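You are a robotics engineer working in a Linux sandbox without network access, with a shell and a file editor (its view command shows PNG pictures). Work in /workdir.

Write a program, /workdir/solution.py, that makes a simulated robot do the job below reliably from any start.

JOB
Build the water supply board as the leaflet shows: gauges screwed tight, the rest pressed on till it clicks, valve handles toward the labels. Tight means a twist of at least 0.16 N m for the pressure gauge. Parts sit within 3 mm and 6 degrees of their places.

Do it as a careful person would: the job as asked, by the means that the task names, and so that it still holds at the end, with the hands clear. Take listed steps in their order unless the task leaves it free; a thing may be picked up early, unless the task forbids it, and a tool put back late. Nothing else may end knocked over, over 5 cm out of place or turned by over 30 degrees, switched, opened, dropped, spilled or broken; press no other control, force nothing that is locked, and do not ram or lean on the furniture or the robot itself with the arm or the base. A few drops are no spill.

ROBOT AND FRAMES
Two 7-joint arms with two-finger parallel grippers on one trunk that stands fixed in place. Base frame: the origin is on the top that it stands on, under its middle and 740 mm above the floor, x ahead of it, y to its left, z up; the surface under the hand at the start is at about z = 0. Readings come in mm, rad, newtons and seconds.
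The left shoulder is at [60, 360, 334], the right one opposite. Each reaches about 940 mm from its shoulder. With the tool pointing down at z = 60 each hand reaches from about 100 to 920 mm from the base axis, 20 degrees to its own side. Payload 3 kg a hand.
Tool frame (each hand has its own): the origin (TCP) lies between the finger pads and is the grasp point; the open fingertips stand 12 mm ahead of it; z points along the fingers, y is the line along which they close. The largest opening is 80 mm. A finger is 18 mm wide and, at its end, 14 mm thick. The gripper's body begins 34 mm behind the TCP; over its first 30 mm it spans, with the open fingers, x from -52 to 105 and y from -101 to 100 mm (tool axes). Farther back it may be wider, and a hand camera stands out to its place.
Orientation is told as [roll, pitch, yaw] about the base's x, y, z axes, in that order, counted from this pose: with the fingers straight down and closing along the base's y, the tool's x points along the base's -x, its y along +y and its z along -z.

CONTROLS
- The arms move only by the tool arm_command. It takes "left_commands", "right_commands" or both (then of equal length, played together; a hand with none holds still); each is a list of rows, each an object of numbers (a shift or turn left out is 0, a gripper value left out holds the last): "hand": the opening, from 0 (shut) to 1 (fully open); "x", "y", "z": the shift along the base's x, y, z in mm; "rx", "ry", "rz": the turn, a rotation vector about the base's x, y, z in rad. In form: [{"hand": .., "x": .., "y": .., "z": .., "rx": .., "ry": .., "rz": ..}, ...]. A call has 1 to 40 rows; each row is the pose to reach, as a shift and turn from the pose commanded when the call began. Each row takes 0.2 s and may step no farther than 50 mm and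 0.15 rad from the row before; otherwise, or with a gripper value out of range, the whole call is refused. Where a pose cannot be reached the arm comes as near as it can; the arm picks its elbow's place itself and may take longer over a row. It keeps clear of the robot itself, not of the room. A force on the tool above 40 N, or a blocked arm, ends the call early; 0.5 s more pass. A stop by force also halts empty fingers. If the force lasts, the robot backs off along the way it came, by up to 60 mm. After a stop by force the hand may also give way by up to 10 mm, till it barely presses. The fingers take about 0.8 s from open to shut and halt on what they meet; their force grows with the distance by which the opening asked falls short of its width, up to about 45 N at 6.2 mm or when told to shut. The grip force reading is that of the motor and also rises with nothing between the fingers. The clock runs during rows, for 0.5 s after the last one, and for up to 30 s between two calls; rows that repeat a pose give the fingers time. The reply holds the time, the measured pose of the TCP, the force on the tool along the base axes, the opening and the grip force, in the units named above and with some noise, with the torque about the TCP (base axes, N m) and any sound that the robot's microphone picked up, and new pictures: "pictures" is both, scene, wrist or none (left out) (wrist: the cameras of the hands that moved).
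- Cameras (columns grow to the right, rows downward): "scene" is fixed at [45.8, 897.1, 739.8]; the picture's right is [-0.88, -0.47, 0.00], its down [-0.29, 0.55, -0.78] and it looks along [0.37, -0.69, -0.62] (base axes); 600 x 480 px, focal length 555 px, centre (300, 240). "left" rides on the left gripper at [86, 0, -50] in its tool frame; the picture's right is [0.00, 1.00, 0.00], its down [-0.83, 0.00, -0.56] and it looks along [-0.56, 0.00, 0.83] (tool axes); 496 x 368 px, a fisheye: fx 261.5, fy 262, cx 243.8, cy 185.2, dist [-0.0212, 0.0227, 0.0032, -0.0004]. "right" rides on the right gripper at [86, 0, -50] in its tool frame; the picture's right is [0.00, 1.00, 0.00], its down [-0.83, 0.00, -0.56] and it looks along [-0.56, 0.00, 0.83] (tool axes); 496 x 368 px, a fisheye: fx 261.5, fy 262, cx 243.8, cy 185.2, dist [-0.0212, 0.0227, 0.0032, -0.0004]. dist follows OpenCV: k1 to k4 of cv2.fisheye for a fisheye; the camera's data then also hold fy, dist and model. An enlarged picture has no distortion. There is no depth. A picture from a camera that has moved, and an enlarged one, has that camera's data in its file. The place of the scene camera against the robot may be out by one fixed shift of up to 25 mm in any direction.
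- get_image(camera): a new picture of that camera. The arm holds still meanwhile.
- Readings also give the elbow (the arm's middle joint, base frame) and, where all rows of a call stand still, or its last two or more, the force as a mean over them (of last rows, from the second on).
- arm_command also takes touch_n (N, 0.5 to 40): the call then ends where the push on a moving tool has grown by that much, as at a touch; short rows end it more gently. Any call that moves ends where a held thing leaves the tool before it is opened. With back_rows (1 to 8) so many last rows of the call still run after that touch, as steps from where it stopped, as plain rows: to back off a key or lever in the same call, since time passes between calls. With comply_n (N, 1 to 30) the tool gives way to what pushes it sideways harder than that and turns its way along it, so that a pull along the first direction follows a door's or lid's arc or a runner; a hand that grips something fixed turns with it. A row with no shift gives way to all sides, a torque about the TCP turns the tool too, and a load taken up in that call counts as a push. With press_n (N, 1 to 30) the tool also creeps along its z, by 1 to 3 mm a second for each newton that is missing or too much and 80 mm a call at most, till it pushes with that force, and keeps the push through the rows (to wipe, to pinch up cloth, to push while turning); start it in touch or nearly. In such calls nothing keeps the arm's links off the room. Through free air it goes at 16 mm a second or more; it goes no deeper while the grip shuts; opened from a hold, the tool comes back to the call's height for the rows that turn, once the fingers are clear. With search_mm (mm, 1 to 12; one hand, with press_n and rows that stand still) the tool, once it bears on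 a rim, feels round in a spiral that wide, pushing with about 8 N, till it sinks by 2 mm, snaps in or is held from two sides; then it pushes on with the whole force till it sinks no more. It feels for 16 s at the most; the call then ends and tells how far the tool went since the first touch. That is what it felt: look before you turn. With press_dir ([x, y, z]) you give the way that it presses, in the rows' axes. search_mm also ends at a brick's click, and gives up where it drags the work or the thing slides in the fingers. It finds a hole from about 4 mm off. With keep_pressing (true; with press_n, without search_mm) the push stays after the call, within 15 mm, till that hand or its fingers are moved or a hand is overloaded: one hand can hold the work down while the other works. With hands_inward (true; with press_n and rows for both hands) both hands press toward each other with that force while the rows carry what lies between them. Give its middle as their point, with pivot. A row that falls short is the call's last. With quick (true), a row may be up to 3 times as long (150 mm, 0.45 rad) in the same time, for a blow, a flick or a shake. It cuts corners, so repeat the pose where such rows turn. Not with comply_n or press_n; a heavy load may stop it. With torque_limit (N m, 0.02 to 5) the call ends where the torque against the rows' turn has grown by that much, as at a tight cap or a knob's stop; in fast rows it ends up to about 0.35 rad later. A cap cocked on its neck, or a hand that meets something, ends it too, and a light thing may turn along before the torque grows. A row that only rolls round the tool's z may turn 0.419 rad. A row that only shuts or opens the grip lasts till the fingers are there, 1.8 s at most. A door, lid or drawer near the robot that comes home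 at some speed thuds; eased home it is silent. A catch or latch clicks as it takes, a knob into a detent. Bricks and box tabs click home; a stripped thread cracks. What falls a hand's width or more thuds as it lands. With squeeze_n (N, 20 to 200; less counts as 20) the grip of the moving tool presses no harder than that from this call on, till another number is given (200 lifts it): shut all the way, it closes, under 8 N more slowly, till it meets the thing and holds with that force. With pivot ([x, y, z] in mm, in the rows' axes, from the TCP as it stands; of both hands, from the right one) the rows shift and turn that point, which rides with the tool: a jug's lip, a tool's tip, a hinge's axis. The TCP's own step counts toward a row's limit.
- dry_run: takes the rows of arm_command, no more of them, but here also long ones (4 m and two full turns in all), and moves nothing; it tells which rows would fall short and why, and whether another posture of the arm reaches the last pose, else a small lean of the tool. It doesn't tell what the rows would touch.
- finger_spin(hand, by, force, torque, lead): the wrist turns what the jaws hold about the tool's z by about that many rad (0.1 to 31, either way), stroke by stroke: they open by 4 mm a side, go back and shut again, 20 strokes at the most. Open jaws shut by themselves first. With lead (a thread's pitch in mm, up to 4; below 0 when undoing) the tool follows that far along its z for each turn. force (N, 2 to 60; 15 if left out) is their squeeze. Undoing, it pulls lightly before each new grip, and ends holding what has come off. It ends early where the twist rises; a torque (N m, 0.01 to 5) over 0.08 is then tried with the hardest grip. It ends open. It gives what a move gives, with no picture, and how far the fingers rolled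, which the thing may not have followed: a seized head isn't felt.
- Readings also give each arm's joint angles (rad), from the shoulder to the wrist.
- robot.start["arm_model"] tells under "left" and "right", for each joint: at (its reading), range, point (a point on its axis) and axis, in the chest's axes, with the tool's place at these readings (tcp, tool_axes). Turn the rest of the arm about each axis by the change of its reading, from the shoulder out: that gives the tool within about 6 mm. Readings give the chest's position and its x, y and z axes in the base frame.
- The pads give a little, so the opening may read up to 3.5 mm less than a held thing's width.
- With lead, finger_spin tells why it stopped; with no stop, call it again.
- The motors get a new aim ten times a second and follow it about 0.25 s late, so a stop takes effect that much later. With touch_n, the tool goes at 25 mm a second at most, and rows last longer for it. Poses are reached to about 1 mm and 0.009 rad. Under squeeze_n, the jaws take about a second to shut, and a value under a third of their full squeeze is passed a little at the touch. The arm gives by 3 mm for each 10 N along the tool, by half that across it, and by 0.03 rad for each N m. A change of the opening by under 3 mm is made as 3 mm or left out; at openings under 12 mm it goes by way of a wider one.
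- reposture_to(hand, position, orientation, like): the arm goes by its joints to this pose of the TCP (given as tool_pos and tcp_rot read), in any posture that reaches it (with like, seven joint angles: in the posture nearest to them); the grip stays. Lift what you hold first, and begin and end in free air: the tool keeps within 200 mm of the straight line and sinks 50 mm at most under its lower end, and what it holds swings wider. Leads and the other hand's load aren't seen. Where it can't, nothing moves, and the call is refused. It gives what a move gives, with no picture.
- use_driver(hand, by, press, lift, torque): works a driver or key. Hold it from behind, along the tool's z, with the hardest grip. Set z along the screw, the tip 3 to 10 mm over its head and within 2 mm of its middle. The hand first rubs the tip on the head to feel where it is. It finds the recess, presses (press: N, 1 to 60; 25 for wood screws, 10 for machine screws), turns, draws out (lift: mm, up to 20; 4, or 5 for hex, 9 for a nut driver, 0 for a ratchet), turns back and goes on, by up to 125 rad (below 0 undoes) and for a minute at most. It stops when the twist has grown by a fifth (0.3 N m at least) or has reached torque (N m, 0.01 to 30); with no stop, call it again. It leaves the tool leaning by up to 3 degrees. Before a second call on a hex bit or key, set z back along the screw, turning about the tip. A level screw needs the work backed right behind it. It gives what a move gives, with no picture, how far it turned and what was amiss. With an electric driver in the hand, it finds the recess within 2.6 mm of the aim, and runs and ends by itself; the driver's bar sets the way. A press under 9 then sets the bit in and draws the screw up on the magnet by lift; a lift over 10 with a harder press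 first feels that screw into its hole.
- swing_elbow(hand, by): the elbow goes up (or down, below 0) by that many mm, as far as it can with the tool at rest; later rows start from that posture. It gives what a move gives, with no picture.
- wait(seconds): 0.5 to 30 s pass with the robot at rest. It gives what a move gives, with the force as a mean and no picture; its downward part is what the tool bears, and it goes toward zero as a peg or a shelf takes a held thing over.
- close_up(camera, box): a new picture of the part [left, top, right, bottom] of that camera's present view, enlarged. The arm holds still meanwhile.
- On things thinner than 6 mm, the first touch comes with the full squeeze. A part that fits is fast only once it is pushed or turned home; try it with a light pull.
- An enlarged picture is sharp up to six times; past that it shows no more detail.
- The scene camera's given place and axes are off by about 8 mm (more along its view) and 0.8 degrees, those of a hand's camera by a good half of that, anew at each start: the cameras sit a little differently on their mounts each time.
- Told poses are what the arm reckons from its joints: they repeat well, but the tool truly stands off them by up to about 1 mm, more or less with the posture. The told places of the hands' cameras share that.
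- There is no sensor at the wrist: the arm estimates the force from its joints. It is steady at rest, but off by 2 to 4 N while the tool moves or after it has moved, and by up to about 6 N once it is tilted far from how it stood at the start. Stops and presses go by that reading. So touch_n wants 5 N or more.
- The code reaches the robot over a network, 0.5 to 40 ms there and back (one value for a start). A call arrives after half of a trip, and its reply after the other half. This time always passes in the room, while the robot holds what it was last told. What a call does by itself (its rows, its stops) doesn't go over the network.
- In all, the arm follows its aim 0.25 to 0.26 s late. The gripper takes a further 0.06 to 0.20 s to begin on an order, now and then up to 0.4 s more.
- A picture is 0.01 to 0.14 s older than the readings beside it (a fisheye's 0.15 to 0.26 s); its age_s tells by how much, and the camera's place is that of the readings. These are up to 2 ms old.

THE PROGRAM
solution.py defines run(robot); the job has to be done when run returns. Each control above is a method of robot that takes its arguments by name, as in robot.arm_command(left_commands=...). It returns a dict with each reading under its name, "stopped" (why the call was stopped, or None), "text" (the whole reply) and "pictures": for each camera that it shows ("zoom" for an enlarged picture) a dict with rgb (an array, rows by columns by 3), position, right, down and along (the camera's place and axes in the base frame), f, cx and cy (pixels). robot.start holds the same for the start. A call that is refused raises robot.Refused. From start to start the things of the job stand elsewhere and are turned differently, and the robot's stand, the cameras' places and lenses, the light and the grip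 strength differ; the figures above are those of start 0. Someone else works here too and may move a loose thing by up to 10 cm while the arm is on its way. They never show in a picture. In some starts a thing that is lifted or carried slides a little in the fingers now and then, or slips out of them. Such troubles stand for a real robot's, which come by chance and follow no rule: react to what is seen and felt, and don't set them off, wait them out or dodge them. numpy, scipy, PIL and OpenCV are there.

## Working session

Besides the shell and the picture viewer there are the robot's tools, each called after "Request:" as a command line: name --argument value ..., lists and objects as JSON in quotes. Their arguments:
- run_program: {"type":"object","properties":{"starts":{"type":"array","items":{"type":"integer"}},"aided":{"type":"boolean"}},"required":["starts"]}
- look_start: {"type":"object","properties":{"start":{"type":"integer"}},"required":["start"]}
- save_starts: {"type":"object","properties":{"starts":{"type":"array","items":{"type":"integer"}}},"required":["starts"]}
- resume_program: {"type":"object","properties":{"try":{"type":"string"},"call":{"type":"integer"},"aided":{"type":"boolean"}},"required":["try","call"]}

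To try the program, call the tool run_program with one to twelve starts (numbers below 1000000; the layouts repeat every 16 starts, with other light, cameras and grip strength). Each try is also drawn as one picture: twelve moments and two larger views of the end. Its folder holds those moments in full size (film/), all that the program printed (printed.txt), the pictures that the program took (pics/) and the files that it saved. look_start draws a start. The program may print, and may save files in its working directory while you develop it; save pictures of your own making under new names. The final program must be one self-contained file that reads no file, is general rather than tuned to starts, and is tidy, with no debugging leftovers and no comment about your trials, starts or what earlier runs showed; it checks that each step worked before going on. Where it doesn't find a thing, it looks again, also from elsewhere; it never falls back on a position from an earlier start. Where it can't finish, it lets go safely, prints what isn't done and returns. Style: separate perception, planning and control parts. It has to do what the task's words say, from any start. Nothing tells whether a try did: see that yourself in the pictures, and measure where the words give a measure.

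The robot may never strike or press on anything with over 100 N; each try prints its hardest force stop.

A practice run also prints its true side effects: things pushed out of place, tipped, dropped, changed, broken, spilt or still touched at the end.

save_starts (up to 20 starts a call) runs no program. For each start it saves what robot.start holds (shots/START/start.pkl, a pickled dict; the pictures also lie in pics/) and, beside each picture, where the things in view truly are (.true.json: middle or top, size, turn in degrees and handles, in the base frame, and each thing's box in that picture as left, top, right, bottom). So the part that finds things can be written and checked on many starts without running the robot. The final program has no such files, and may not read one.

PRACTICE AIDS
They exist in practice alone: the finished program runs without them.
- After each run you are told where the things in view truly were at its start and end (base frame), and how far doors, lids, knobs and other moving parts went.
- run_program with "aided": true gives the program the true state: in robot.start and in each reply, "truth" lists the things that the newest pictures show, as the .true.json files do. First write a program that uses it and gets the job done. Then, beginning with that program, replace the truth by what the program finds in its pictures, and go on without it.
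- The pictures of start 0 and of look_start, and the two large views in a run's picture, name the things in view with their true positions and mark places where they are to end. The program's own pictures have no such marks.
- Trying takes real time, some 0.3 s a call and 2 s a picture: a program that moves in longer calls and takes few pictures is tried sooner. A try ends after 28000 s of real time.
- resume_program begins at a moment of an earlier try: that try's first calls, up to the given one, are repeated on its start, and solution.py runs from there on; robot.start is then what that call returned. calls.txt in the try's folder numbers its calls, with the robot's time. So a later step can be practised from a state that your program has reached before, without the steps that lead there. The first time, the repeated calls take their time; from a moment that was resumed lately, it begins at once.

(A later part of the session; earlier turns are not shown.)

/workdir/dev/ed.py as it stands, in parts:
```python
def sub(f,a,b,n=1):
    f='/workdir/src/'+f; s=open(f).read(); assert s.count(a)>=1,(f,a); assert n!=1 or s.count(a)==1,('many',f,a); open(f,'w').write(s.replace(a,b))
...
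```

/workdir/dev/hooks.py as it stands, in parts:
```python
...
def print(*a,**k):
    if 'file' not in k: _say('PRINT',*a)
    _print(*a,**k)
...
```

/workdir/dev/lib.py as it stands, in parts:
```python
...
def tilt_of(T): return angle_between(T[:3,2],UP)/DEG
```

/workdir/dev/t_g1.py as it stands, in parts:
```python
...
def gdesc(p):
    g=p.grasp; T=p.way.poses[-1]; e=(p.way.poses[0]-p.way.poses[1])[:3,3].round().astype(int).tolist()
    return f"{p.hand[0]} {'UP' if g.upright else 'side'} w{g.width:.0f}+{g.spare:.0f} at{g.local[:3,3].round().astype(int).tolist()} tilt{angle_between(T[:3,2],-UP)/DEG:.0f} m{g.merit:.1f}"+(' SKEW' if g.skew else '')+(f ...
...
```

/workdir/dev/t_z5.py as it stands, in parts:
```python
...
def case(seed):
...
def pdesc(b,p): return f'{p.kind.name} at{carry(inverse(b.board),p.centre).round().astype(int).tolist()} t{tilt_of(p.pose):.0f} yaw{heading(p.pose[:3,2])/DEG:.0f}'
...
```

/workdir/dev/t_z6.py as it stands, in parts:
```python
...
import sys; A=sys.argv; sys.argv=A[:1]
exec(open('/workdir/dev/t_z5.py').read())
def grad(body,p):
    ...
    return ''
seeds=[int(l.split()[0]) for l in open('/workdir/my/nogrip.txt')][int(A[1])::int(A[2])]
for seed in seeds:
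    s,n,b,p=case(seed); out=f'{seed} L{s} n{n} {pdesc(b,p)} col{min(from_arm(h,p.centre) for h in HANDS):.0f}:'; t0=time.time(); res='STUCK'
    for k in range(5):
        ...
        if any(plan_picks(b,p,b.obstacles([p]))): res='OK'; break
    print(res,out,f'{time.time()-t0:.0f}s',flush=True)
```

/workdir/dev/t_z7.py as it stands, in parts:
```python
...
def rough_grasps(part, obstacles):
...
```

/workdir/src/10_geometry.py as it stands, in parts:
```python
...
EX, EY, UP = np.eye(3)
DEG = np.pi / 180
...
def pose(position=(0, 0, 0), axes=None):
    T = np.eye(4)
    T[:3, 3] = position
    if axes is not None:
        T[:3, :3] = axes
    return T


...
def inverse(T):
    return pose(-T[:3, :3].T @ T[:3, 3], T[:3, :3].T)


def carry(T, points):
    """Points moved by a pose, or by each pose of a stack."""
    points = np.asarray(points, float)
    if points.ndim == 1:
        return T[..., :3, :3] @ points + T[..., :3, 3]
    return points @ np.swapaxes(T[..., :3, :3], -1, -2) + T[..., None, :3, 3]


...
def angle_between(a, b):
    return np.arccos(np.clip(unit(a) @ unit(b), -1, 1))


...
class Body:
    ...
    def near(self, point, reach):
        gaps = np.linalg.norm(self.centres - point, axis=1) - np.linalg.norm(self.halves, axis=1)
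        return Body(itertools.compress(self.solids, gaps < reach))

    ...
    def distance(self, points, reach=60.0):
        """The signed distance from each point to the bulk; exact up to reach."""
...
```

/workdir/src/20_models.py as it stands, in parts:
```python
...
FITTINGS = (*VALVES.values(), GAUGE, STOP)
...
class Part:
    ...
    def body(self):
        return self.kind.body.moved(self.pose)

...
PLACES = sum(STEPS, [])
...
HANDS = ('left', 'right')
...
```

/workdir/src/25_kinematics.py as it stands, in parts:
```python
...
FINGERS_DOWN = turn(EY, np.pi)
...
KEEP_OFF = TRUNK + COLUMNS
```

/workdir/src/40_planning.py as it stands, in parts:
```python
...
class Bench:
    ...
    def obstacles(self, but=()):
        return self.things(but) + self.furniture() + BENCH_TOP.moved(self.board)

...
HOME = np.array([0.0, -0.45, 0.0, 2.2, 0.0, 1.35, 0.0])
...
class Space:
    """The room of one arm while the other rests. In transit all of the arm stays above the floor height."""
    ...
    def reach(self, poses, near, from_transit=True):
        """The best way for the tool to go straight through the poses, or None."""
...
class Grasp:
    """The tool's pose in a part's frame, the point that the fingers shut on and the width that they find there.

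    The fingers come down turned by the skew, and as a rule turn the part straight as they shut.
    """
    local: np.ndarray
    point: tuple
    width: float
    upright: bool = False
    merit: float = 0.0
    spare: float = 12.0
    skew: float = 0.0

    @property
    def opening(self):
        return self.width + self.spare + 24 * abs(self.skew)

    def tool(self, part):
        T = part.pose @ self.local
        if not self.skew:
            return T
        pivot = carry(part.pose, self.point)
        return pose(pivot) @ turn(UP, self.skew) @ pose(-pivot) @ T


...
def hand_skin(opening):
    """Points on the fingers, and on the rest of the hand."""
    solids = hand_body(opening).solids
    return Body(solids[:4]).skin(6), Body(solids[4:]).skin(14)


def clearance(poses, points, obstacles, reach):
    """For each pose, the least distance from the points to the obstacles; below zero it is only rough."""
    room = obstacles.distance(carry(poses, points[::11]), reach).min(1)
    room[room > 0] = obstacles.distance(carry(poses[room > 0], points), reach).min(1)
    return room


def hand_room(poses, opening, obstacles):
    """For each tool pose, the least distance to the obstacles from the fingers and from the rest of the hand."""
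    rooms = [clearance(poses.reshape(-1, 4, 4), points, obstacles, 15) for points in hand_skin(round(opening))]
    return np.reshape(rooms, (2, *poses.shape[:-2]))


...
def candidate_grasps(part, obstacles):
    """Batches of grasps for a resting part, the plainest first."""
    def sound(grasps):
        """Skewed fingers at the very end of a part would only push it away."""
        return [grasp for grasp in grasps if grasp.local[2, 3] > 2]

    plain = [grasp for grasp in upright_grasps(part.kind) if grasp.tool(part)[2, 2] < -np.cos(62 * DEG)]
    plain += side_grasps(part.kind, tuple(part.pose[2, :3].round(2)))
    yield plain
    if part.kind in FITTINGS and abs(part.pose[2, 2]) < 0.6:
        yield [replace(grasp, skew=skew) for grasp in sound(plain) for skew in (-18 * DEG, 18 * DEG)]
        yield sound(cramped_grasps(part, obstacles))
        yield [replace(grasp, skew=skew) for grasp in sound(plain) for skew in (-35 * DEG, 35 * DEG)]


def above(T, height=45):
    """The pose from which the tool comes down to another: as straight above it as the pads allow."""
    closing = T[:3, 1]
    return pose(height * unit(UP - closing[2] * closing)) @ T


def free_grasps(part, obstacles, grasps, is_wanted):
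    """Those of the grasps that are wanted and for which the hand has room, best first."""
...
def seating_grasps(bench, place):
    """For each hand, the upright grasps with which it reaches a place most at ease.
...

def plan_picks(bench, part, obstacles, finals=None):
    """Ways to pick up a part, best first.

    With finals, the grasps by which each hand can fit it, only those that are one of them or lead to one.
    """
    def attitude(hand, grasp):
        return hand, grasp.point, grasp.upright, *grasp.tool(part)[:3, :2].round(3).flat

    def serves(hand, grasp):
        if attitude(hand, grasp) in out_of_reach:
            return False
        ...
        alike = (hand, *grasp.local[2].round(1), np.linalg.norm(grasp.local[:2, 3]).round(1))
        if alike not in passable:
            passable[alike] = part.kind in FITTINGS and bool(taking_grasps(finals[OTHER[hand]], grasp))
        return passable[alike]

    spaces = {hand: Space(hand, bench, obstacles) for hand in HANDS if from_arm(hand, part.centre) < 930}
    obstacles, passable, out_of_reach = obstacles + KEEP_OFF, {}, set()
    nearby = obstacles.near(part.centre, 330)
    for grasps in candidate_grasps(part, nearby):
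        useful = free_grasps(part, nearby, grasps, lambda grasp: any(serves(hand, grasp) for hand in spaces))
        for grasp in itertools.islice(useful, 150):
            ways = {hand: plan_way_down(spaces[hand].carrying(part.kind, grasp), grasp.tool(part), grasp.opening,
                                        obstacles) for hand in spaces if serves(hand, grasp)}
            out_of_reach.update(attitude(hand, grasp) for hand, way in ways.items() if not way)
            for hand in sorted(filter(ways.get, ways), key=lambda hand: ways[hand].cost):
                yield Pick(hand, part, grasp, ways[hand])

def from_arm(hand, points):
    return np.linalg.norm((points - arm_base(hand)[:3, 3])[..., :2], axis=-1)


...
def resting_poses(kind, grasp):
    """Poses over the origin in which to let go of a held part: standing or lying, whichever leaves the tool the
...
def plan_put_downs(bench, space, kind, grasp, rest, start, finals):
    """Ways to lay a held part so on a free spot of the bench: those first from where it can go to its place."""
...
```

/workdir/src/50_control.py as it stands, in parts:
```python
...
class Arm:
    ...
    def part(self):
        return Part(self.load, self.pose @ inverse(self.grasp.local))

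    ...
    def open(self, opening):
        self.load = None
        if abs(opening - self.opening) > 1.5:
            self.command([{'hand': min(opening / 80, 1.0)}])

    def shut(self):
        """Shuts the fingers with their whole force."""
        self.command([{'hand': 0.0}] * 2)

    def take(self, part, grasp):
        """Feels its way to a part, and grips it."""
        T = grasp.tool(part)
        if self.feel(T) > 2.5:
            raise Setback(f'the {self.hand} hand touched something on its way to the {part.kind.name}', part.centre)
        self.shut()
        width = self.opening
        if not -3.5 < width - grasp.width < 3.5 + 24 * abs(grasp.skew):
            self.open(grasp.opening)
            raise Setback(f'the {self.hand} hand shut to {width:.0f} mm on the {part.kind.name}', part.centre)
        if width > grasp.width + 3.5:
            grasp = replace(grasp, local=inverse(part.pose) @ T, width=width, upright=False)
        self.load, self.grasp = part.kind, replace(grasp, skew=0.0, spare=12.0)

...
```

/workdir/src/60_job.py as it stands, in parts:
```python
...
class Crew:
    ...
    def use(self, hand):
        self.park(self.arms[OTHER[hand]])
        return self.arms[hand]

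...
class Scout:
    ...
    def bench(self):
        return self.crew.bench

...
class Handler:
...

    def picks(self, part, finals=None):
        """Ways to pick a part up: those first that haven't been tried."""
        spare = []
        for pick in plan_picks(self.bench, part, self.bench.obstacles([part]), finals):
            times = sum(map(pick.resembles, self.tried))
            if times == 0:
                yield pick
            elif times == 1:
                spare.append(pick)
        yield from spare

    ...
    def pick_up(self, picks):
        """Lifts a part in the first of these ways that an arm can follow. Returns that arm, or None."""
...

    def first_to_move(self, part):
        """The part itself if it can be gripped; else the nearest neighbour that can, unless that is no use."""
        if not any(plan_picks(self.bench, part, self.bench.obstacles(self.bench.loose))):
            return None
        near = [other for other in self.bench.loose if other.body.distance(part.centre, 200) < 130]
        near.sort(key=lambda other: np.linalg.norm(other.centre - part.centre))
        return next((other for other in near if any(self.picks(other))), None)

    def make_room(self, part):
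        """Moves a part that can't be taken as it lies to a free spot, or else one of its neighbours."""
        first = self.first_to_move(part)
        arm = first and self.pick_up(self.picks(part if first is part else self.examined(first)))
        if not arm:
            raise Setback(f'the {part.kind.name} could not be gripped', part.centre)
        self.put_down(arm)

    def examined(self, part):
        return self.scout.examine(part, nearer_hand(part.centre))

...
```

```bash
cd /workdir; export OMP_NUM_THREADS=1 OPENBLAS_NUM_THREADS=1; grep -n "KEEP_OFF\|COLUMNS =\|FEET =\|TRUNK =" src/*.py | head; cat > dev/t_z8.py <<'EOF'
import sys; B=sys.argv; sys.argv=[B[0],'1000','1','30000','0.6']
exec(open('/workdir/dev/t_z7.py').read())
for seed in map(int,B[1:]):
    s,n,b,p=case(seed); obs=(b.obstacles([p])+KEEP_OFF); near=obs.near(p.centre,330)
    G=rough_grasps(p,near); P=np.array([g.tool(p) for g in G])
    rest=clearance(P,hand_skin(0)[1],near,13)
    fing=np.array([hand_room(g.tool(p),g.opening-5,near)[0] for g in G])
    own=np.array([hand_room(g.tool(p),g.opening-6,p.body) for g in G])
    F=list(free_grasps(p,near,G,lambda g:True))
    print(seed,pdesc(b,p),'n',n,len(G),'rest',(rest>2).sum(),'fing',(fing>0.8).sum(),'both',((rest>2)&(fing>0.8)).sum(),'own',((rest>2)&(fing>0.8)&(own>(1,3)).all(1)).sum(),'free',len(F), 'best',np.minimum(rest,fing).max().round(1))
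    for g in F[:4]:
        print('   ',g.width,g.local[:3,3].round(),[bool(Space(h,b,b.obstacles([p])).reach([above(g.tool(p)),g.tool(p)],HOME,False)) for h in HANDS])
EOF
python dev/t_z8.py 87 1033 1093 120 1418 1494 447 541 546 79 444 584 506 1599 1 1232 1580 1399
```

```text
src/25_kinematics.py:83:FEET = {hand: ARM_FOOT.moved(arm_base(hand)) for hand in HANDS}
src/25_kinematics.py:84:TRUNK = MAST + FEET['left'] + FEET['right']
src/25_kinematics.py:86:COLUMNS = Body(s for foot in FEET.values() for s in foot.solids if s.is_round).grown(27)
src/25_kinematics.py:87:KEEP_OFF = TRUNK + COLUMNS
src/40_planning.py:443:    obstacles = bench.obstacles([bench.fitted.get(place)]) + KEEP_OFF
src/40_planning.py:501:    obstacles, passable, out_of_reach = obstacles + KEEP_OFF, {}, set()
src/40_planning.py:595:    spots, obstacles = bench.grid(45, 110), bench.obstacles() + KEEP_OFF
87 blue valve at[2, 2, 34] t94 yaw-22 n 7 579 rest 0 fing 112 both 0 own 0 free 0 best 0.2
1033 red valve at[4, 57, 34] t94 yaw113 n 10 1020 rest 0 fing 43 both 0 own 0 free 0 best -0.1
1093 blue valve at[-28, 20, 41] t58 yaw104 n 9 308 rest 0 fing 21 both 0 own 0 free 0 best -0.2
120 red valve at[4, -96, 34] t94 yaw-112 n 10 807 rest 0 fing 18 both 0 own 0 free 0 best -0.3
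1418 blue valve at[2, 34, 34] t94 yaw121 n 7 735 rest 0 fing 17 both 0 own 0 free 0 best -0.1
1494 blue valve at[-16, 73, 37] t122 yaw90 n 8 828 rest 0 fing 95 both 0 own 0 free 0 best 1.3
447 blue valve at[21, 140, 33] t94 yaw66 n 8 839 rest 0 fing 12 both 0 own 0 free 0 best -0.1
541 blue valve at[-20, 119, 42] t58 yaw119 n 9 643 rest 2 fing 30 both 0 own 0 free 0 best -0.5
546 blue valve at[-12, 158, 34] t94 yaw-130 n 9 646 rest 53 fing 76 both 0 own 0 free 0 best 1.7
79 red valve at[-13, 90, 37] t122 yaw-68 n 11 788 rest 0 fing 63 both 0 own 0 free 0 best -0.7
444 red valve at[-93, 64, 41] t58 yaw-91 n 10 620 rest 27 fing 73 both 17 own 6 free 0 best 6.4
584 red valve at[-93, 22, 37] t122 yaw79 n 11 799 rest 46 fing 99 both 24 own 9 free 6 best 13.0
    66.0 [-0.  3. 31.] [False, False]
    66.0 [-0.  3. 31.] [False, False]
    52.0 [ 1.  6. 21.] [False, False]
    52.0 [ 1.  6. 21.] [False, False]
506 end stop at[-94, 124, 31] t90 yaw-33 n 5 1436 rest 113 fing 143 both 21 own 17 free 21 best 6.9
    24.0 [-9. -1.  0.] [False, False]
    26.0 [-8. -1.  3.] [False, False]
    26.0 [-11.  -2.   6.] [False, False]
    26.0 [-8.  0.  6.] [False, False]
1599 red valve at[105, 56, 33] t94 yaw113 n 11 695 rest 3 fing 76 both 1 own 1 free 2 best 5.6
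    56.0 [14. 17. 54.] [False, False]
    56.0 [14. 17. 54.] [False, False]
1 blue valve at[164, -69, 15] t94 yaw18 n 7 187 rest 9 fing 108 both 7 own 5 free 10 best 5.5
    46.0 [ 8.  5. 38.] [False, False]
    46.0 [ 8.  5. 38.] [False, False]
    48.0 [11.  9. 26.] [True, True]
    46.0 [ 9. 14. 29.] [True, True]
1232 red valve at[163, 39, 23] t58 yaw49 n 11 171 rest 20 fing 143 both 19 own 11 free 6 best 7.7
    56.0 [ 2.  2. 26.] [False, False]
    36.0 [-1. -2. 49.] [False, False]
    36.0 [-1. -2. 49.] [False, False]
    36.0 [-0. -3. 50.] [False, False]
1580 blue valve at[167, 4, 24] t58 yaw94 n 7 104 rest 32 fing 85 both 27 own 14 free 2 best 13.0
    22.0 [-5.  2. 77.] [False, False]
    22.0 [-5.  2. 77.] [False, False]
1399 blue valve at[175, -92, 15] t94 yaw-38 n 7 89 rest 6 fing 52 both 4 own 3 free 6 best 6.1
    44.0 [ 9. 17. 38.] [False, False]
    50.0 [12. 13. 48.] [False, False]
    44.0 [ 9. 17. 38.] [False, False]
    50.0 [12. 13. 48.] [False, False]
```

```bash
cd /workdir; export OMP_NUM_THREADS=1 OPENBLAS_NUM_THREADS=1; cat > dev/t_z7.py <<'EOF'
# rough grasps on the cases without a grip
import sys; A=sys.argv; sys.argv=A[:1]
exec(open('/workdir/dev/t_z5.py').read())
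ROUNDS=int(A[3]); KEEP=int(A[4])
def spans(tools, points, border):
    """From where to where the points lie between the pads, with so much border round these."""
    x, y, z = np.moveaxis(carry(np.linalg.inv(tools), points), -1, 0)
    between = (np.abs(x) < 9 + border) & (np.abs(z - 3) < 8 + border)
    return y.min(1, where=between, initial=99), y.max(1, where=between, initial=-99)
def rough_grasps(part, obstacles):
    chance, skin = np.random.default_rng(0), part.body.skin(4)
    extent = np.r_[[part.kind.radius - 8] * 2, 15, np.pi, 25 * DEG, 50 * DEG]
    guesses, fingers = chance.uniform(-1, 1, (2500, 6)), hand_skin(0)[0]
    for _ in range(ROUNDS):
        tools = np.array([pose(part.centre + g[:3] + 5 * UP, R) for g, R in zip(guesses * extent, Rotation.from_euler('ZXY', (guesses * extent)[:, 3:]).as_matrix())]) @ FINGERS_DOWN
        (low, high), (lower, higher) = spans(tools, skin, -2), spans(tools, skin, 3)
        widths, wedges = high - low, (higher - lower - high + low) / 10
        ok = (widths > 8) & (widths < 70) & (wedges < 0.6)
        tools[:, :3, 3] += tools[:, :3, 1] * (low + high)[:, None] / 2
        guesses, tools, widths, wedges = guesses[ok], tools[ok], widths[ok], wedges[ok]
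        rest = clearance(tools, hand_skin(0)[1], obstacles, 13)
        spread = fingers[::3] + np.sign(fingers[::3, 1] )[:, None] * EY * (widths[:, None, None] / 2 + 5)
        finger_room = obstacles.distance(carry(tools, spread), 6).min(1)
        holds = -6 * wedges - np.linalg.norm(tools[:, :3, 3] - part.centre, axis=1) / 4 - 5 * np.abs(tools[:, 2, 1])
        merits = np.minimum(np.minimum(finger_room + 2, rest), 5) + 0.3 * holds
        order = np.argsort(-merits)
        best = order[np.sort(np.unique(np.round(guesses[order][:, (3, 5)] * (9, 2)), axis=0, return_index=True)[1])][:KEEP]
        scatter = chance.normal(0, (0.12, 0.12, 0.15, 0.025, 0.15, 0.08), (len(best), 12, 6))
        guesses = np.r_[guesses[best], (guesses[best, None] + scatter).reshape(-1, 6).clip(-1, 1)]
    global INFO; INFO=f'{merits.max():.1f}'
    locals_ = inverse(part.pose) @ tools
    return [Grasp(locals_[k], tuple(locals_[k, :3, 3]), 2 * round(widths[k] / 2), merit=holds[k]) for k in order[:300]]
def candidate_grasps(part, obstacles):
    yield rough_grasps(part, obstacles)
seeds=[int(l.split()[0]) for l in open('/workdir/my/nogrip.txt')][int(A[1])::int(A[2])]
for seed in seeds:
    s,n,b,p=case(seed); out=f'{seed} L{s} n{n} {pdesc(b,p)} col{min(from_arm(h,p.centre) for h in HANDS):.0f}:'; t0=time.time()
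    pk=next(plan_picks(b,p,b.obstacles([p])),None)
    print('OK' if pk else 'NO',out,INFO,gdesc(pk) if pk else '',f'{time.time()-t0:.0f}s',flush=True)
EOF
(timeout 550 python dev/t_z7.py 0 2 8 60 > my/za.txt 2>&1 &  timeout 550 python dev/t_z7.py 1 2 8 60 > my/zb.txt 2>&1; wait); cat my/za.txt my/zb.txt | sort | grep -v "^NO.*col1[01][0-9]:\|^NO.*col[0-9][0-9]:" | cut -c1-150; cat my/za.txt my/zb.txt | grep -c ^OK
```

```text
NO 1 L3 n7 blue valve at[164, -69, 15] t94 yaw18 col472: 3.6  1s
NO 1012 L8 n5 end stop at[182, -5, 12] t90 yaw42 col553: 3.8  1s
NO 1033 L5 n10 red valve at[4, 57, 34] t94 yaw113 col344: -1.7  1s
NO 1035 L1 n5 end stop at[189, -9, 17] t130 yaw-118 col521: 4.6  1s
NO 1093 L15 n9 blue valve at[-28, 20, 41] t58 yaw104 col405: -1.4  1s
NO 1173 L1 n8 blue valve at[181, 131, 20] t122 yaw76 col561: 2.9  1s
NO 120 L2 n10 red valve at[4, -96, 34] t94 yaw-112 col249: -0.8  1s
NO 1232 L2 n11 red valve at[163, 39, 23] t58 yaw49 col455: 3.3  1s
NO 1268 L15 n11 red valve at[-161, -221, 15] t94 yaw130 col138: 3.2  1s
NO 1418 L5 n7 blue valve at[2, 34, 34] t94 yaw121 col356: -0.9  1s
NO 1494 L3 n8 blue valve at[-16, 73, 37] t122 yaw90 col414: -1.3  1s
NO 1580 L1 n7 blue valve at[167, 4, 24] t58 yaw94 col509: 3.9  1s
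NO 172 L2 n3 gauge at[-292, -81, 19] t50 yaw28 col144: 4.1  1s
NO 330 L5 n11 red valve at[-146, 269, 19] t122 yaw78 col125: 2.4  0s
NO 387 L2 n5 end stop at[169, 18, 12] t90 yaw-76 col448: 4.1  1s
NO 444 L8 n10 red valve at[-93, 64, 41] t58 yaw-91 col307: 3.4  1s
NO 447 L3 n8 blue valve at[21, 140, 33] t94 yaw66 col436: -1.5  1s
NO 506 L5 n5 end stop at[-94, 124, 31] t90 yaw-33 col225: 3.8  1s
NO 541 L2 n9 blue valve at[-20, 119, 42] t58 yaw119 col382: 0.0  1s
NO 584 L2 n11 red valve at[-93, 22, 37] t122 yaw79 col260: 3.2  1s
NO 590 L5 n9 blue valve at[-178, 179, 23] t58 yaw35 col125: 2.4  0s
NO 79 L0 n11 red valve at[-13, 90, 37] t122 yaw-68 col376: -1.4  1s
NO 87 L5 n7 blue valve at[2, 2, 34] t94 yaw-22 col378: 0.5  1s
OK 1014 L5 n6 gauge at[172, 112, 19] t50 yaw54 col468: 4.3 l side w52+12 at[-7, 3, 33] tilt39 m7.0 e[-90, 0, 40] 1s
OK 1022 L15 n2 end stop at[142, -91, 16] t130 yaw-2 col464: 3.8 l side w24+12 at[-12, 0, 18] tilt27 m5.1 e[0, 0, 40] 0s
OK 1024 L5 n5 end stop at[172, -60, 12] t90 yaw156 col548: 3.5 r side w24+12 at[-16, 1, 25] tilt30 m0.9 e[0, 0, 40] 1s
OK 1104 L4 n2 end stop at[-240, 341, 17] t130 yaw164 col128: 4.0 r side w38+12 at[0, 4, 13] tilt28 m6.4 e[90, 0, 40] 0s
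OK 1110 L8 n6 gauge at[-297, 195, 19] t50 yaw-159 col123: 4.0 r side w42+12 at[-5, 16, 34] tilt34 m2.7 e[120, -120, 45] 1s
OK 112 L1 n3 gauge at[163, -181, 20] t50 yaw59 col439: 4.5 r side w54+12 at[-1, 3, 28] tilt19 m8.6 e[0, 0, 40] 1s
OK 1149 L4 n7 blue valve at[163, -135, 19] t122 yaw-95 col448: 2.6 l side w66+12 at[-11, 1, 30] tilt21 m-2.1 e[0, 0, 40] 1s
OK 1159 L3 n10 red valve at[145, 35, 19] t122 yaw89 col506: 2.7 r side w64+12 at[-4, 13, 30] tilt26 m2.0 e[0, 0, 40] 1s
OK 1163 L8 n4 end stop at[-25, 153, 30] t90 yaw-6 col294: 2.8 l side w22+12 at[-15, 4, 18] tilt30 m0.5 e[64, -64, 40] 0s
OK 1176 L3 n10 red valve at[-296, 37, 19] t122 yaw-142 col292: 3.8 r side w64+12 at[-1, 3, 32] tilt34 m5.4 e[90, 0, 40] 1s
OK 1211 L15 n6 gauge at[-192, 344, 19] t50 yaw-159 col106: 2.0 r side w26+12 at[-16, 24, 34] tilt36 m-3.0 e[170, 0, 45] 1s
OK 1214 L2 n11 red valve at[-208, 111, 19] t122 yaw-125 col317: 3.7 l side w66+12 at[-5, -1, 31] tilt32 m4.8 e[64, -64, 65] 1s
OK 1215 L1 n2 end stop at[-142, 22, 17] t130 yaw70 col307: 4.9 l side w38+12 at[0, 0, 16] tilt4 m11.5 e[0, 0, 40] 1s
OK 1234 L4 n11 red valve at[-153, -137, 16] t94 yaw47 col165: 3.1 l side w44+12 at[14, 7, 26] tilt16 m1.9 e[0, 90, 40] 1s
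OK 1255 L5 n2 end stop at[-259, 141, 16] t130 yaw-98 col124: 3.9 r side w24+12 at[-10, 1, 22] tilt30 m5.6 e[170, 0, 45] 0s
OK 1261 L15 n5 end stop at[-152, -352, 16] t130 yaw57 col126: 4.3 r side w38+12 at[-6, -7, 11] tilt48 m3.7 e[64, 64, 40] 0s
OK 1275 L2 n2 end stop at[239, 256, 16] t130 yaw-174 col527: 4.2 r side w38+12 at[-8, -3, 10] tilt45 m6.3 e[-90, 0, 40] 0s
OK 129 L5 n5 end stop at[-191, 353, 16] t130 yaw-149 col118: 3.4 l side w24+12 at[-7, -3, 0] tilt52 m3.4 e[90, 0, 40] 0s
OK 1294 L1 n2 end stop at[174, -70, 13] t90 yaw-1 col481: 3.8 l side w22+12 at[-15, 2, 13] tilt37 m2.1 e[0, 0, 40] 1s
OK 1305 L5 n11 red valve at[-174, 192, 15] t94 yaw172 col121: -0.7 r side w22+12 at[5, -11, 2] tilt9 m-3.9 e[0, -90, 40] 1s
OK 1317 L5 n7 blue valve at[-189, 347, 19] t122 yaw-20 col115: 2.6 l side w24+12 at[-11, 8, 51] tilt41 m-1.4 e[90, 0, 40] 0s
OK 1381 L2 n9 blue valve at[-98, 120, 42] t58 yaw-62 col347: 3.7 r side w24+7 at[-14, 1, 29] tilt26 m-0.4 e[0, 90, 65] 1s
OK 1384 L4 n5 end stop at[159, -73, 17] t130 yaw-157 col465: 4.2 l side w28+12 at[-6, -1, 6] tilt32 m5.1 e[0, 0, 40] 1s
OK 139 L3 n6 gauge at[-259, 342, 19] t50 yaw-31 col125: 4.1 r side w52+12 at[4, -5, 35] tilt30 m6.1 e[90, 0, 40] 1s
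OK 1399 L8 n7 blue valve at[175, -92, 15] t94 yaw-38 col544: 3.4 l side w42+12 at[9, 15, 34] tilt33 m2.5 e[0, 0, 40] 1s
OK 1402 L1 n6 gauge at[-161, -288, 20] t50 yaw-145 col113: 2.6 r side w30+12 at[-10, 25, 33] tilt48 m1.3 e[170, 0, 45] 1s
OK 1421 L1 n11 red valve at[-165, -145, 16] t94 yaw73 col153: 3.6 l side w58+12 at[12, -13, 54] tilt22 m4.4 e[0, 90, 40] 1s
OK 1459 L2 n7 blue valve at[-134, -116, 39] t0 yaw0 col124: 1.5 l side w38+12 at[23, 0, 48] tilt20 m3.5 e[0, 90, 40] 1s
OK 1464 L2 n4 end stop at[-297, 57, 16] t130 yaw146 col273: 4.9 r side w38+12 at[-2, -2, 15] tilt10 m11.0 e[-64, -64, 65] 0s
OK 1501 L4 n3 gauge at[224, -253, 20] t50 yaw-35 col492: 4.3 r side w54+12 at[3, -1, 31] tilt50 m6.9 e[-90, 0, 40] 1s
OK 1509 L0 n3 gauge at[-196, -264, 18] t50 yaw-62 col118: 3.2 l side w28+12 at[-9, 21, 36] tilt42 m1.5 e[64, 64, 40] 1s
OK 1513 L4 n5 end stop at[-217, 349, 17] t130 yaw156 col128: 4.1 r side w32+12 at[-1, 2, 9] tilt28 m5.2 e[90, 0, 40] 0s
OK 1521 L3 n6 gauge at[-299, 344, 19] t50 yaw-136 col126: 4.3 l side w40+12 at[1, 22, 33] tilt47 m0.5 e[120, -120, 45] 1s
OK 1540 L2 n6 gauge at[-111, -202, 38] t50 yaw68 col109: 2.4 r side w28+12 at[-12, -23, 34] tilt50 m-0.4 e[170, 0, 45] 1s
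OK 155 L0 n5 end stop at[-182, 278, 11] t90 yaw172 col124: 3.8 r side w20+12 at[-16, 6, 12] tilt35 m0.0 e[64, 64, 40] 0s
OK 1558 L3 n4 end stop at[-198, -157, 15] t0 yaw0 col121: 3.7 l side w24+12 at[-7, -7, 29] tilt33 m4.5 e[90, 0, 65] 0s
OK 1572 L1 n5 end stop at[150, 28, 17] t130 yaw70 col507: 4.4 l side w26+12 at[-13, -3, 4] tilt22 m1.4 e[0, 0, 40] 1s
OK 1577 L1 n2 end stop at[137, -1, 17] t130 yaw59 col480: 3.7 r side w38+12 at[-3, -2, 15] tilt3 m7.0 e[0, 0, 40] 0s
OK 1583 L15 n4 end stop at[161, -127, 16] t130 yaw-80 col466: 4.6 l side w36+12 at[-2, -4, 10] tilt28 m4.9 e[0, 0, 40] 0s
OK 1587 L15 n9 blue valve at[-282, 278, 23] t58 yaw-173 col137: 3.9 l side w34+12 at[-7, 6, 51] tilt52 m3.9 e[170, 0, 45] 1s
OK 1591 L4 n3 gauge at[-177, -305, 24] t90 yaw27 col104: 2.6 r side w28+12 at[-7, -24, 34] tilt51 m2.1 e[90, 0, 40] 0s
OK 1599 L3 n11 red valve at[105, 56, 33] t94 yaw113 col487: 3.6 r side w58+12 at[13, 11, 53] tilt33 m2.5 e[0, -90, 40] 1s
OK 168 L3 n4 end stop at[152, 78, 16] t130 yaw44 col537: 4.1 r side w38+12 at[-8, -1, 12] tilt30 m6.1 e[0, 0, 40] 0s
OK 198 L3 n9 blue valve at[-270, -374, 39] t0 yaw0 col120: 4.5 r side w38+12 at[31, 1, 39] tilt47 m5.3 e[64, -64, 40] 1s
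OK 207 L0 n4 end stop at[171, -163, 16] t130 yaw113 col481: 4.4 l side w38+12 at[-7, 0, 10] tilt35 m6.6 e[0, 0, 40] 0s
OK 252 L15 n7 blue valve at[158, -158, 19] t122 yaw-98 col453: 3.2 l side w52+12 at[0, -8, 21] tilt29 m2.9 e[0, 0, 40] 1s
OK 263 L15 n5 end stop at[-222, -178, 16] t130 yaw-32 col136: 4.8 r side w38+12 at[-2, 1, 14] tilt48 m8.3 e[64, 64, 40] 0s
OK 29 L4 n2 end stop at[-151, -282, 13] t90 yaw-27 col120: 3.6 r side w24+12 at[-14, 4, 28] tilt43 m2.3 e[90, 0, 40] 0s
OK 326 L1 n2 end stop at[174, -129, 13] t90 yaw52 col461: 4.0 r side w34+12 at[-18, 1, 16] tilt36 m3.9 e[0, 0, 40] 1s
OK 352 L2 n4 end stop at[-133, 168, 16] t130 yaw-61 col357: 4.9 r side w38+12 at[-2, 0, 15] tilt8 m9.6 e[64, 64, 40] 1s
OK 376 L2 n6 gauge at[-189, -310, 24] t90 yaw-111 col109: 2.8 r side w26+12 at[-8, 24, 34] tilt43 m1.0 e[64, -64, 40] 1s
OK 38 L1 n6 gauge at[168, -3, 20] t50 yaw-166 col506: 4.6 r side w54+12 at[2, -1, 35] tilt2 m4.6 e[0, 0, 40] 1s
OK 382 L0 n4 end stop at[172, 15, 11] t90 yaw130 col563: 3.9 l side w36+12 at[-16, 2, 16] tilt33 m3.3 e[0, 0, 40] 1s
OK 435 L8 n9 blue valve at[-183, -345, 19] t122 yaw71 col106: 2.4 l side w20+12 at[-13, -1, 63] tilt33 m-2.7 e[170, 0, 45] 1s
OK 442 L5 n6 gauge at[-139, 153, 19] t50 yaw-134 col172: 4.1 r side w52+12 at[-2, 0, 35] tilt15 m7.2 e[64, 64, 40] 1s
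OK 451 L8 n6 gauge at[-201, -295, 19] t50 yaw169 col130: 4.2 l side w54+12 at[-5, -6, 32] tilt32 m5.5 e[90, 0, 40] 1s
OK 486 L2 n10 red valve at[-299, -72, 19] t122 yaw25 col155: 4.1 r side w52+12 at[0, 9, 20] tilt39 m2.4 e[-90, 0, 40] 1s
OK 546 L2 n9 blue valve at[-12, 158, 34] t94 yaw-130 col413: 2.0 r side w16+12 at[26, -19, 26] tilt25 m-0.5 e[64, 64, 40] 1s
OK 560 L15 n6 gauge at[-2, 71, 37] t50 yaw-127 col437: 3.6 l side w52+12 at[-3, 0, 36] tilt17 m4.9 e[0, 0, 40] 1s
OK 579 L4 n4 end stop at[135, -65, 13] t90 yaw-138 col447: 2.7 r side w38+12 at[-8, -1, 16] tilt7 m3.9 e[0, 0, 40] 0s
OK 67 L15 n6 gauge at[-175, -371, 23] t90 yaw152 col115: 3.1 r side w32+12 at[-13, -5, 7] tilt50 m2.4 e[120, 120, 45] 1s
61
```

```bash
cd /workdir; export OMP_NUM_THREADS=1 OPENBLAS_NUM_THREADS=1; cat > /tmp/e1.py <<'EOF'
exec(open('/workdir/dev/ed.py').read())
P='/workdir/src/40_planning.py'; C='/workdir/src/50_control.py'; J='/workdir/src/60_job.py'
sub(P,'''    The fingers come down turned by the skew, and as a rule turn the part straight as they shut.
''','''    The fingers come down turned by the skew, and as a rule turn the part straight as they shut. In a rough grasp
    the part may settle any way.
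''')
sub(P,'''    skew: float = 0.0

''','''    skew: float = 0.0
    rough: bool = False

''')
sub(P,'''    def tool(self, part):
        T = part.pose @ self.local
''','''    def admits(self, width):
        """Whether fingers that have shut to this width hold the part."""
        if self.rough:
            return 8 < width < self.opening - 3
        return -3.5 < width - self.width < 3.5 + 24 * abs(self.skew)

    def tool(self, part):
        T = part.pose @ self.local
''')
sub(P,'''def candidate_grasps(part, obstacles):
''','''def between_pads(tools, points, border):
    """For each tool pose, where the points begin and end that lie between the pads, with a border round these."""
    x, y, z = np.moveaxis(carry(np.linalg.inv(tools), points), -1, 0)
    between = (np.abs(x) < 9 + border) & (np.abs(z - 3) < 8 + border)
    return y.min(1, where=between, initial=99), y.max(1, where=between, initial=-99)


def rough_grasps(part, obstacles):
    """Grasps on whatever can be reached of a part, which serve only to get it out of a tight spot.

    They are found by varying, for each attitude of the hand, the one that best combines room with a sound hold:
    level, near the middle and not where the part tapers.
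    """
    chance, skin, fingers = np.random.default_rng(0), part.body.skin(4), hand_skin(0)[0][::3]
    extent = np.array([part.kind.radius - 8, part.kind.radius - 8, 15, np.pi, 25 * DEG, 50 * DEG])
    guesses = chance.uniform(-extent, extent, (2500, 6))
    for _ in range(8):
        attitudes = Rotation.from_euler('ZXY', guesses[:, 3:]).as_matrix()
        tools = np.array(list(map(pose, part.centre + 5 * UP + guesses[:, :3], attitudes))) @ FINGERS_DOWN
        (low, high), (lower, higher) = between_pads(tools, skin, -2), between_pads(tools, skin, 3)
        tools[:, :3, 3] += tools[:, :3, 1] * (low + high)[:, None] / 2
        widths, tapers = high - low, (higher - lower - high + low) / 10
        holding = (widths > 10) & (widths < 69) & (tapers < 0.6)
        guesses, tools, widths, tapers = (values[holding] for values in (guesses, tools, widths, tapers))
        opened = fingers + np.sign(fingers) * EY * (widths[:, None, None] / 2 + 5)
        room = np.minimum(obstacles.distance(carry(tools, opened), 3).min(1) + 2,
                          clearance(tools, hand_skin(0)[1], obstacles, 5))
        merits = -6 * tapers - np.linalg.norm(tools[:, :3, 3] - part.centre, axis=1) / 4 - 5 * np.abs(tools[:, 2, 1])
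        order = np.argsort(-room - 0.3 * merits)
        classes = np.round(guesses[order][:, (3, 5)] / (20 * DEG, 25 * DEG))
        best = guesses[order[np.sort(np.unique(classes, axis=0, return_index=True)[1])][:60]]
        scatter = chance.normal(0, extent * (0.12, 0.12, 0.15, 0.025, 0.15, 0.08), (len(best), 12, 6))
        guesses = np.r_[best, (best[:, None] + scatter).reshape(-1, 6).clip(-extent, extent)]
    holds = inverse(part.pose) @ tools
    return [Grasp(holds[k], tuple(holds[k, :3, 3]), 2 * round(widths[k] / 2), merit=merits[k], rough=True)
            for k in order[:300]]


def candidate_grasps(part, obstacles, rough):
''')
sub(P,'''for skew in (-35 * DEG, 35 * DEG)]
''','''for skew in (-35 * DEG, 35 * DEG)]
    if part.kind in FITTINGS and rough:
        yield rough_grasps(part, obstacles)
''')
sub(P,'''def plan_picks(bench, part, obstacles, finals=None):
    """Ways to pick up a part, best first.
''','''def plan_picks(bench, part, obstacles, finals=None, rough=False):
    """Ways to pick up a part, best first; rough grasps come last, if at all.
''')
sub(P,'candidate_grasps(part, nearby):','candidate_grasps(part, nearby, rough):')
sub(C,'''        if not -3.5 < width - grasp.width < 3.5 + 24 * abs(grasp.skew):
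''','''        if not grasp.admits(width):
''')
sub(C,'''        if width > grasp.width + 3.5:
''','''        if abs(width - grasp.width) > 3.5:
''')
sub(J,'''    def picks(self, part, finals=None):''','''    def picks(self, part, finals=None, rough=False):''')
sub(J,'self.bench.obstacles([part]), finals):','self.bench.obstacles([part]), finals, rough):')
between(J,'    def first_to_move(self, part):','    def make_room(self, part):','''    def first_to_move(self, part):
        """The part itself if it can be gripped; else the nearest neighbour that can, unless that is no use.

        Rough grasps are the last resort.
        """
        near = [other for other in self.bench.loose if other.body.distance(part.centre, 200) < 130]
        near.sort(key=lambda other: np.linalg.norm(other.centre - part.centre))
        for rough in (False, True):
            if any(plan_picks(self.bench, part, self.bench.obstacles(self.bench.loose), rough=rough)):
                for other in near:
                    if any(self.picks(other, rough=rough)):
                        return other
        return None

''')
sub(J,'self.pick_up(self.picks(part if first is part else self.examined(first)))','self.pick_up(self.picks(part if first is part else self.examined(first), rough=True))')
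EOF
cat dev/ed.py; python /tmp/e1.py; diff -r src my/src_v12 | grep -c '^[<>]'; awk 'length>120{print FILENAME": "FNR}' src/*; grep -n "def make_room" -B16 -A9 src/60_job.py
cat > dev/t_z7.py <<'EOF'
# rough grasps on the cases without a grip
import sys; A=sys.argv; sys.argv=A[:1]
exec(open('/workdir/dev/t_z5.py').read())
seeds=[int(l.split()[0]) for l in open('/workdir/my/nogrip.txt')][int(A[1])::int(A[2])]
for seed in seeds:
    s,n,b,p=case(seed); out=f'{seed} L{s} n{n} {pdesc(b,p)} col{min(from_arm(h,p.centre) for h in HANDS):.0f}:'; t0=time.time()
    pk=next(plan_picks(b,p,b.obstacles([p]),rough=True),None); pd=''
    if pk:
        sp=Space(pk.hand,b,b.obstacles([p])); b.loose=[]; place=next(q for q in PLACES if q.kind is p.kind and q not in b.fitted); fin=seating_grasps(b,place); pd='NOPUTDOWN'
        for rest in resting_poses(p.kind,pk.grasp):
            w=next(plan_put_downs(b,sp,p.kind,pk.grasp,rest,pk.way.poses[0][:3,3],fin),None)
            if w: pd=f'put t{tilt_of(rest):.0f} at{w.poses[2][:3,3].round().astype(int).tolist()} lean{angle_between(w.poses[2][:3,2],-UP)/DEG:.0f}'; break
    print('OK' if pk else 'NO',out,gdesc(pk) if pk else '',pd,f'{time.time()-t0:.0f}s',flush=True)
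EOF
(timeout 550 python dev/t_z7.py 0 2 > my/za.txt 2>&1 &  timeout 550 python dev/t_z7.py 1 2 > my/zb.txt 2>&1; wait); cat my/za.txt my/zb.txt | sort | grep -v "^NO.*col1[01][0-9]:\|^NO.*col[0-9][0-9]:" | cut -c1-170; cat my/za.txt my/zb.txt | grep -c ^OK;  cat my/za.txt my/zb.txt | wc -l
```

```text
def sub(f,a,b,n=1):
    f='/workdir/src/'+f; s=open(f).read(); assert s.count(a)>=1,(f,a); assert n!=1 or s.count(a)==1,('many',f,a); open(f,'w').write(s.replace(a,b))
def between(f,a,b,new):
    p='/workdir/src/'+f; s=open(p).read(); assert s.count(a)==1,(f,a,s.count(a)); i=s.index(a); j=s.index(b,i) if b else len(s); open(p,'w').write(s[:i]+new+s[j:])
0
315-        else:
316-            raise Setback(f'there was no room to put the {kind.name} down')
317-        if arm.feel(shift(z=-8) @ T) > 13:
318-            arm.feel(shift(z=-8) @ T, 12)
319-        bench.loose.append(arm.part)
320-        arm.open(arm.grasp.opening)
321-        arm.leave()
322-
323-    def first_to_move(self, part):
324-        """The part itself if it can be gripped; else the nearest neighbour that can, unless that is no use."""
325-        if not any(plan_picks(self.bench, part, self.bench.obstacles(self.bench.loose))):
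326-            return None
327-        near = [other for other in self.bench.loose if other.body.distance(part.centre, 200) < 130]
328-        near.sort(key=lambda other: np.linalg.norm(other.centre - part.centre))
329-        return next((other for other in near if any(self.picks(other))), None)
330-
331:    def make_room(self, part):
332-        """Moves a part that can't be taken as it lies to a free spot, or else one of its neighbours."""
333-        first = self.first_to_move(part)
334-        arm = first and self.pick_up(self.picks(part if first is part else self.examined(first)))
335-        if not arm:
336-            raise Setback(f'the {part.kind.name} could not be gripped', part.centre)
337-        self.put_down(arm)
338-
339-    def examined(self, part):
340-        return self.scout.examine(part, nearer_hand(part.centre))
            ~~~~~~~~~~^^^^^^^^^^^^^^^^^^^^^^^^^^^^^^^^^
            ~~~~~~~~~~^^^^^^^^^^^^^^^^^^^^^^^^^^^^^^^^^
    pk=next(plan_picks(b,p,b.obstacles([p]),rough=True),None); pd=''
    pk=next(plan_picks(b,p,b.obstacles([p]),rough=True),None); pd=''
  File "/workdir/dev/t_z7.py", line 7, in <module>
  File "/workdir/dev/t_z7.py", line 7, in <module>
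Traceback (most recent call last):
Traceback (most recent call last):
TypeError: plan_picks() got an unexpected keyword argument 'rough'
TypeError: plan_picks() got an unexpected keyword argument 'rough'
0
10Traceback (most recent call last):
  File "/tmp/e1.py", line 3, in <module>
    sub(P,'''    The fingers come down turned by the skew, and as a rule turn the part straight as they shut.
    ~~~^^^^^^^^^^^^^^^^^^^^^^^^^^^^^^^^^^^^^^^^^^^^^^^^^^^^^^^^^^^^^^^^^^^^^^^^^^^^^^^^^^^^^^^^^^^^^^^^^^^^^^
    ''','''    The fingers come down turned by the skew, and as a rule turn the part straight as they shut. In a rough grasp
    ^^^^^^^^^^^^^^^^^^^^^^^^^^^^^^^^^^^^^^^^^^^^^^^^^^^^^^^^^^^^^^^^^^^^^^^^^^^^^^^^^^^^^^^^^^^^^^^^^^^^^^^^^^^^^^^^^^^^^^^^
        the part may settle any way.
        ^^^^^^^^^^^^^^^^^^^^^^^^^^^^
    ''')
    ^^^^
  File "<string>", line 2, in sub
FileNotFoundError: [Errno 2] No such file or directory: '/workdir/src//workdir/src/40_planning.py'
```

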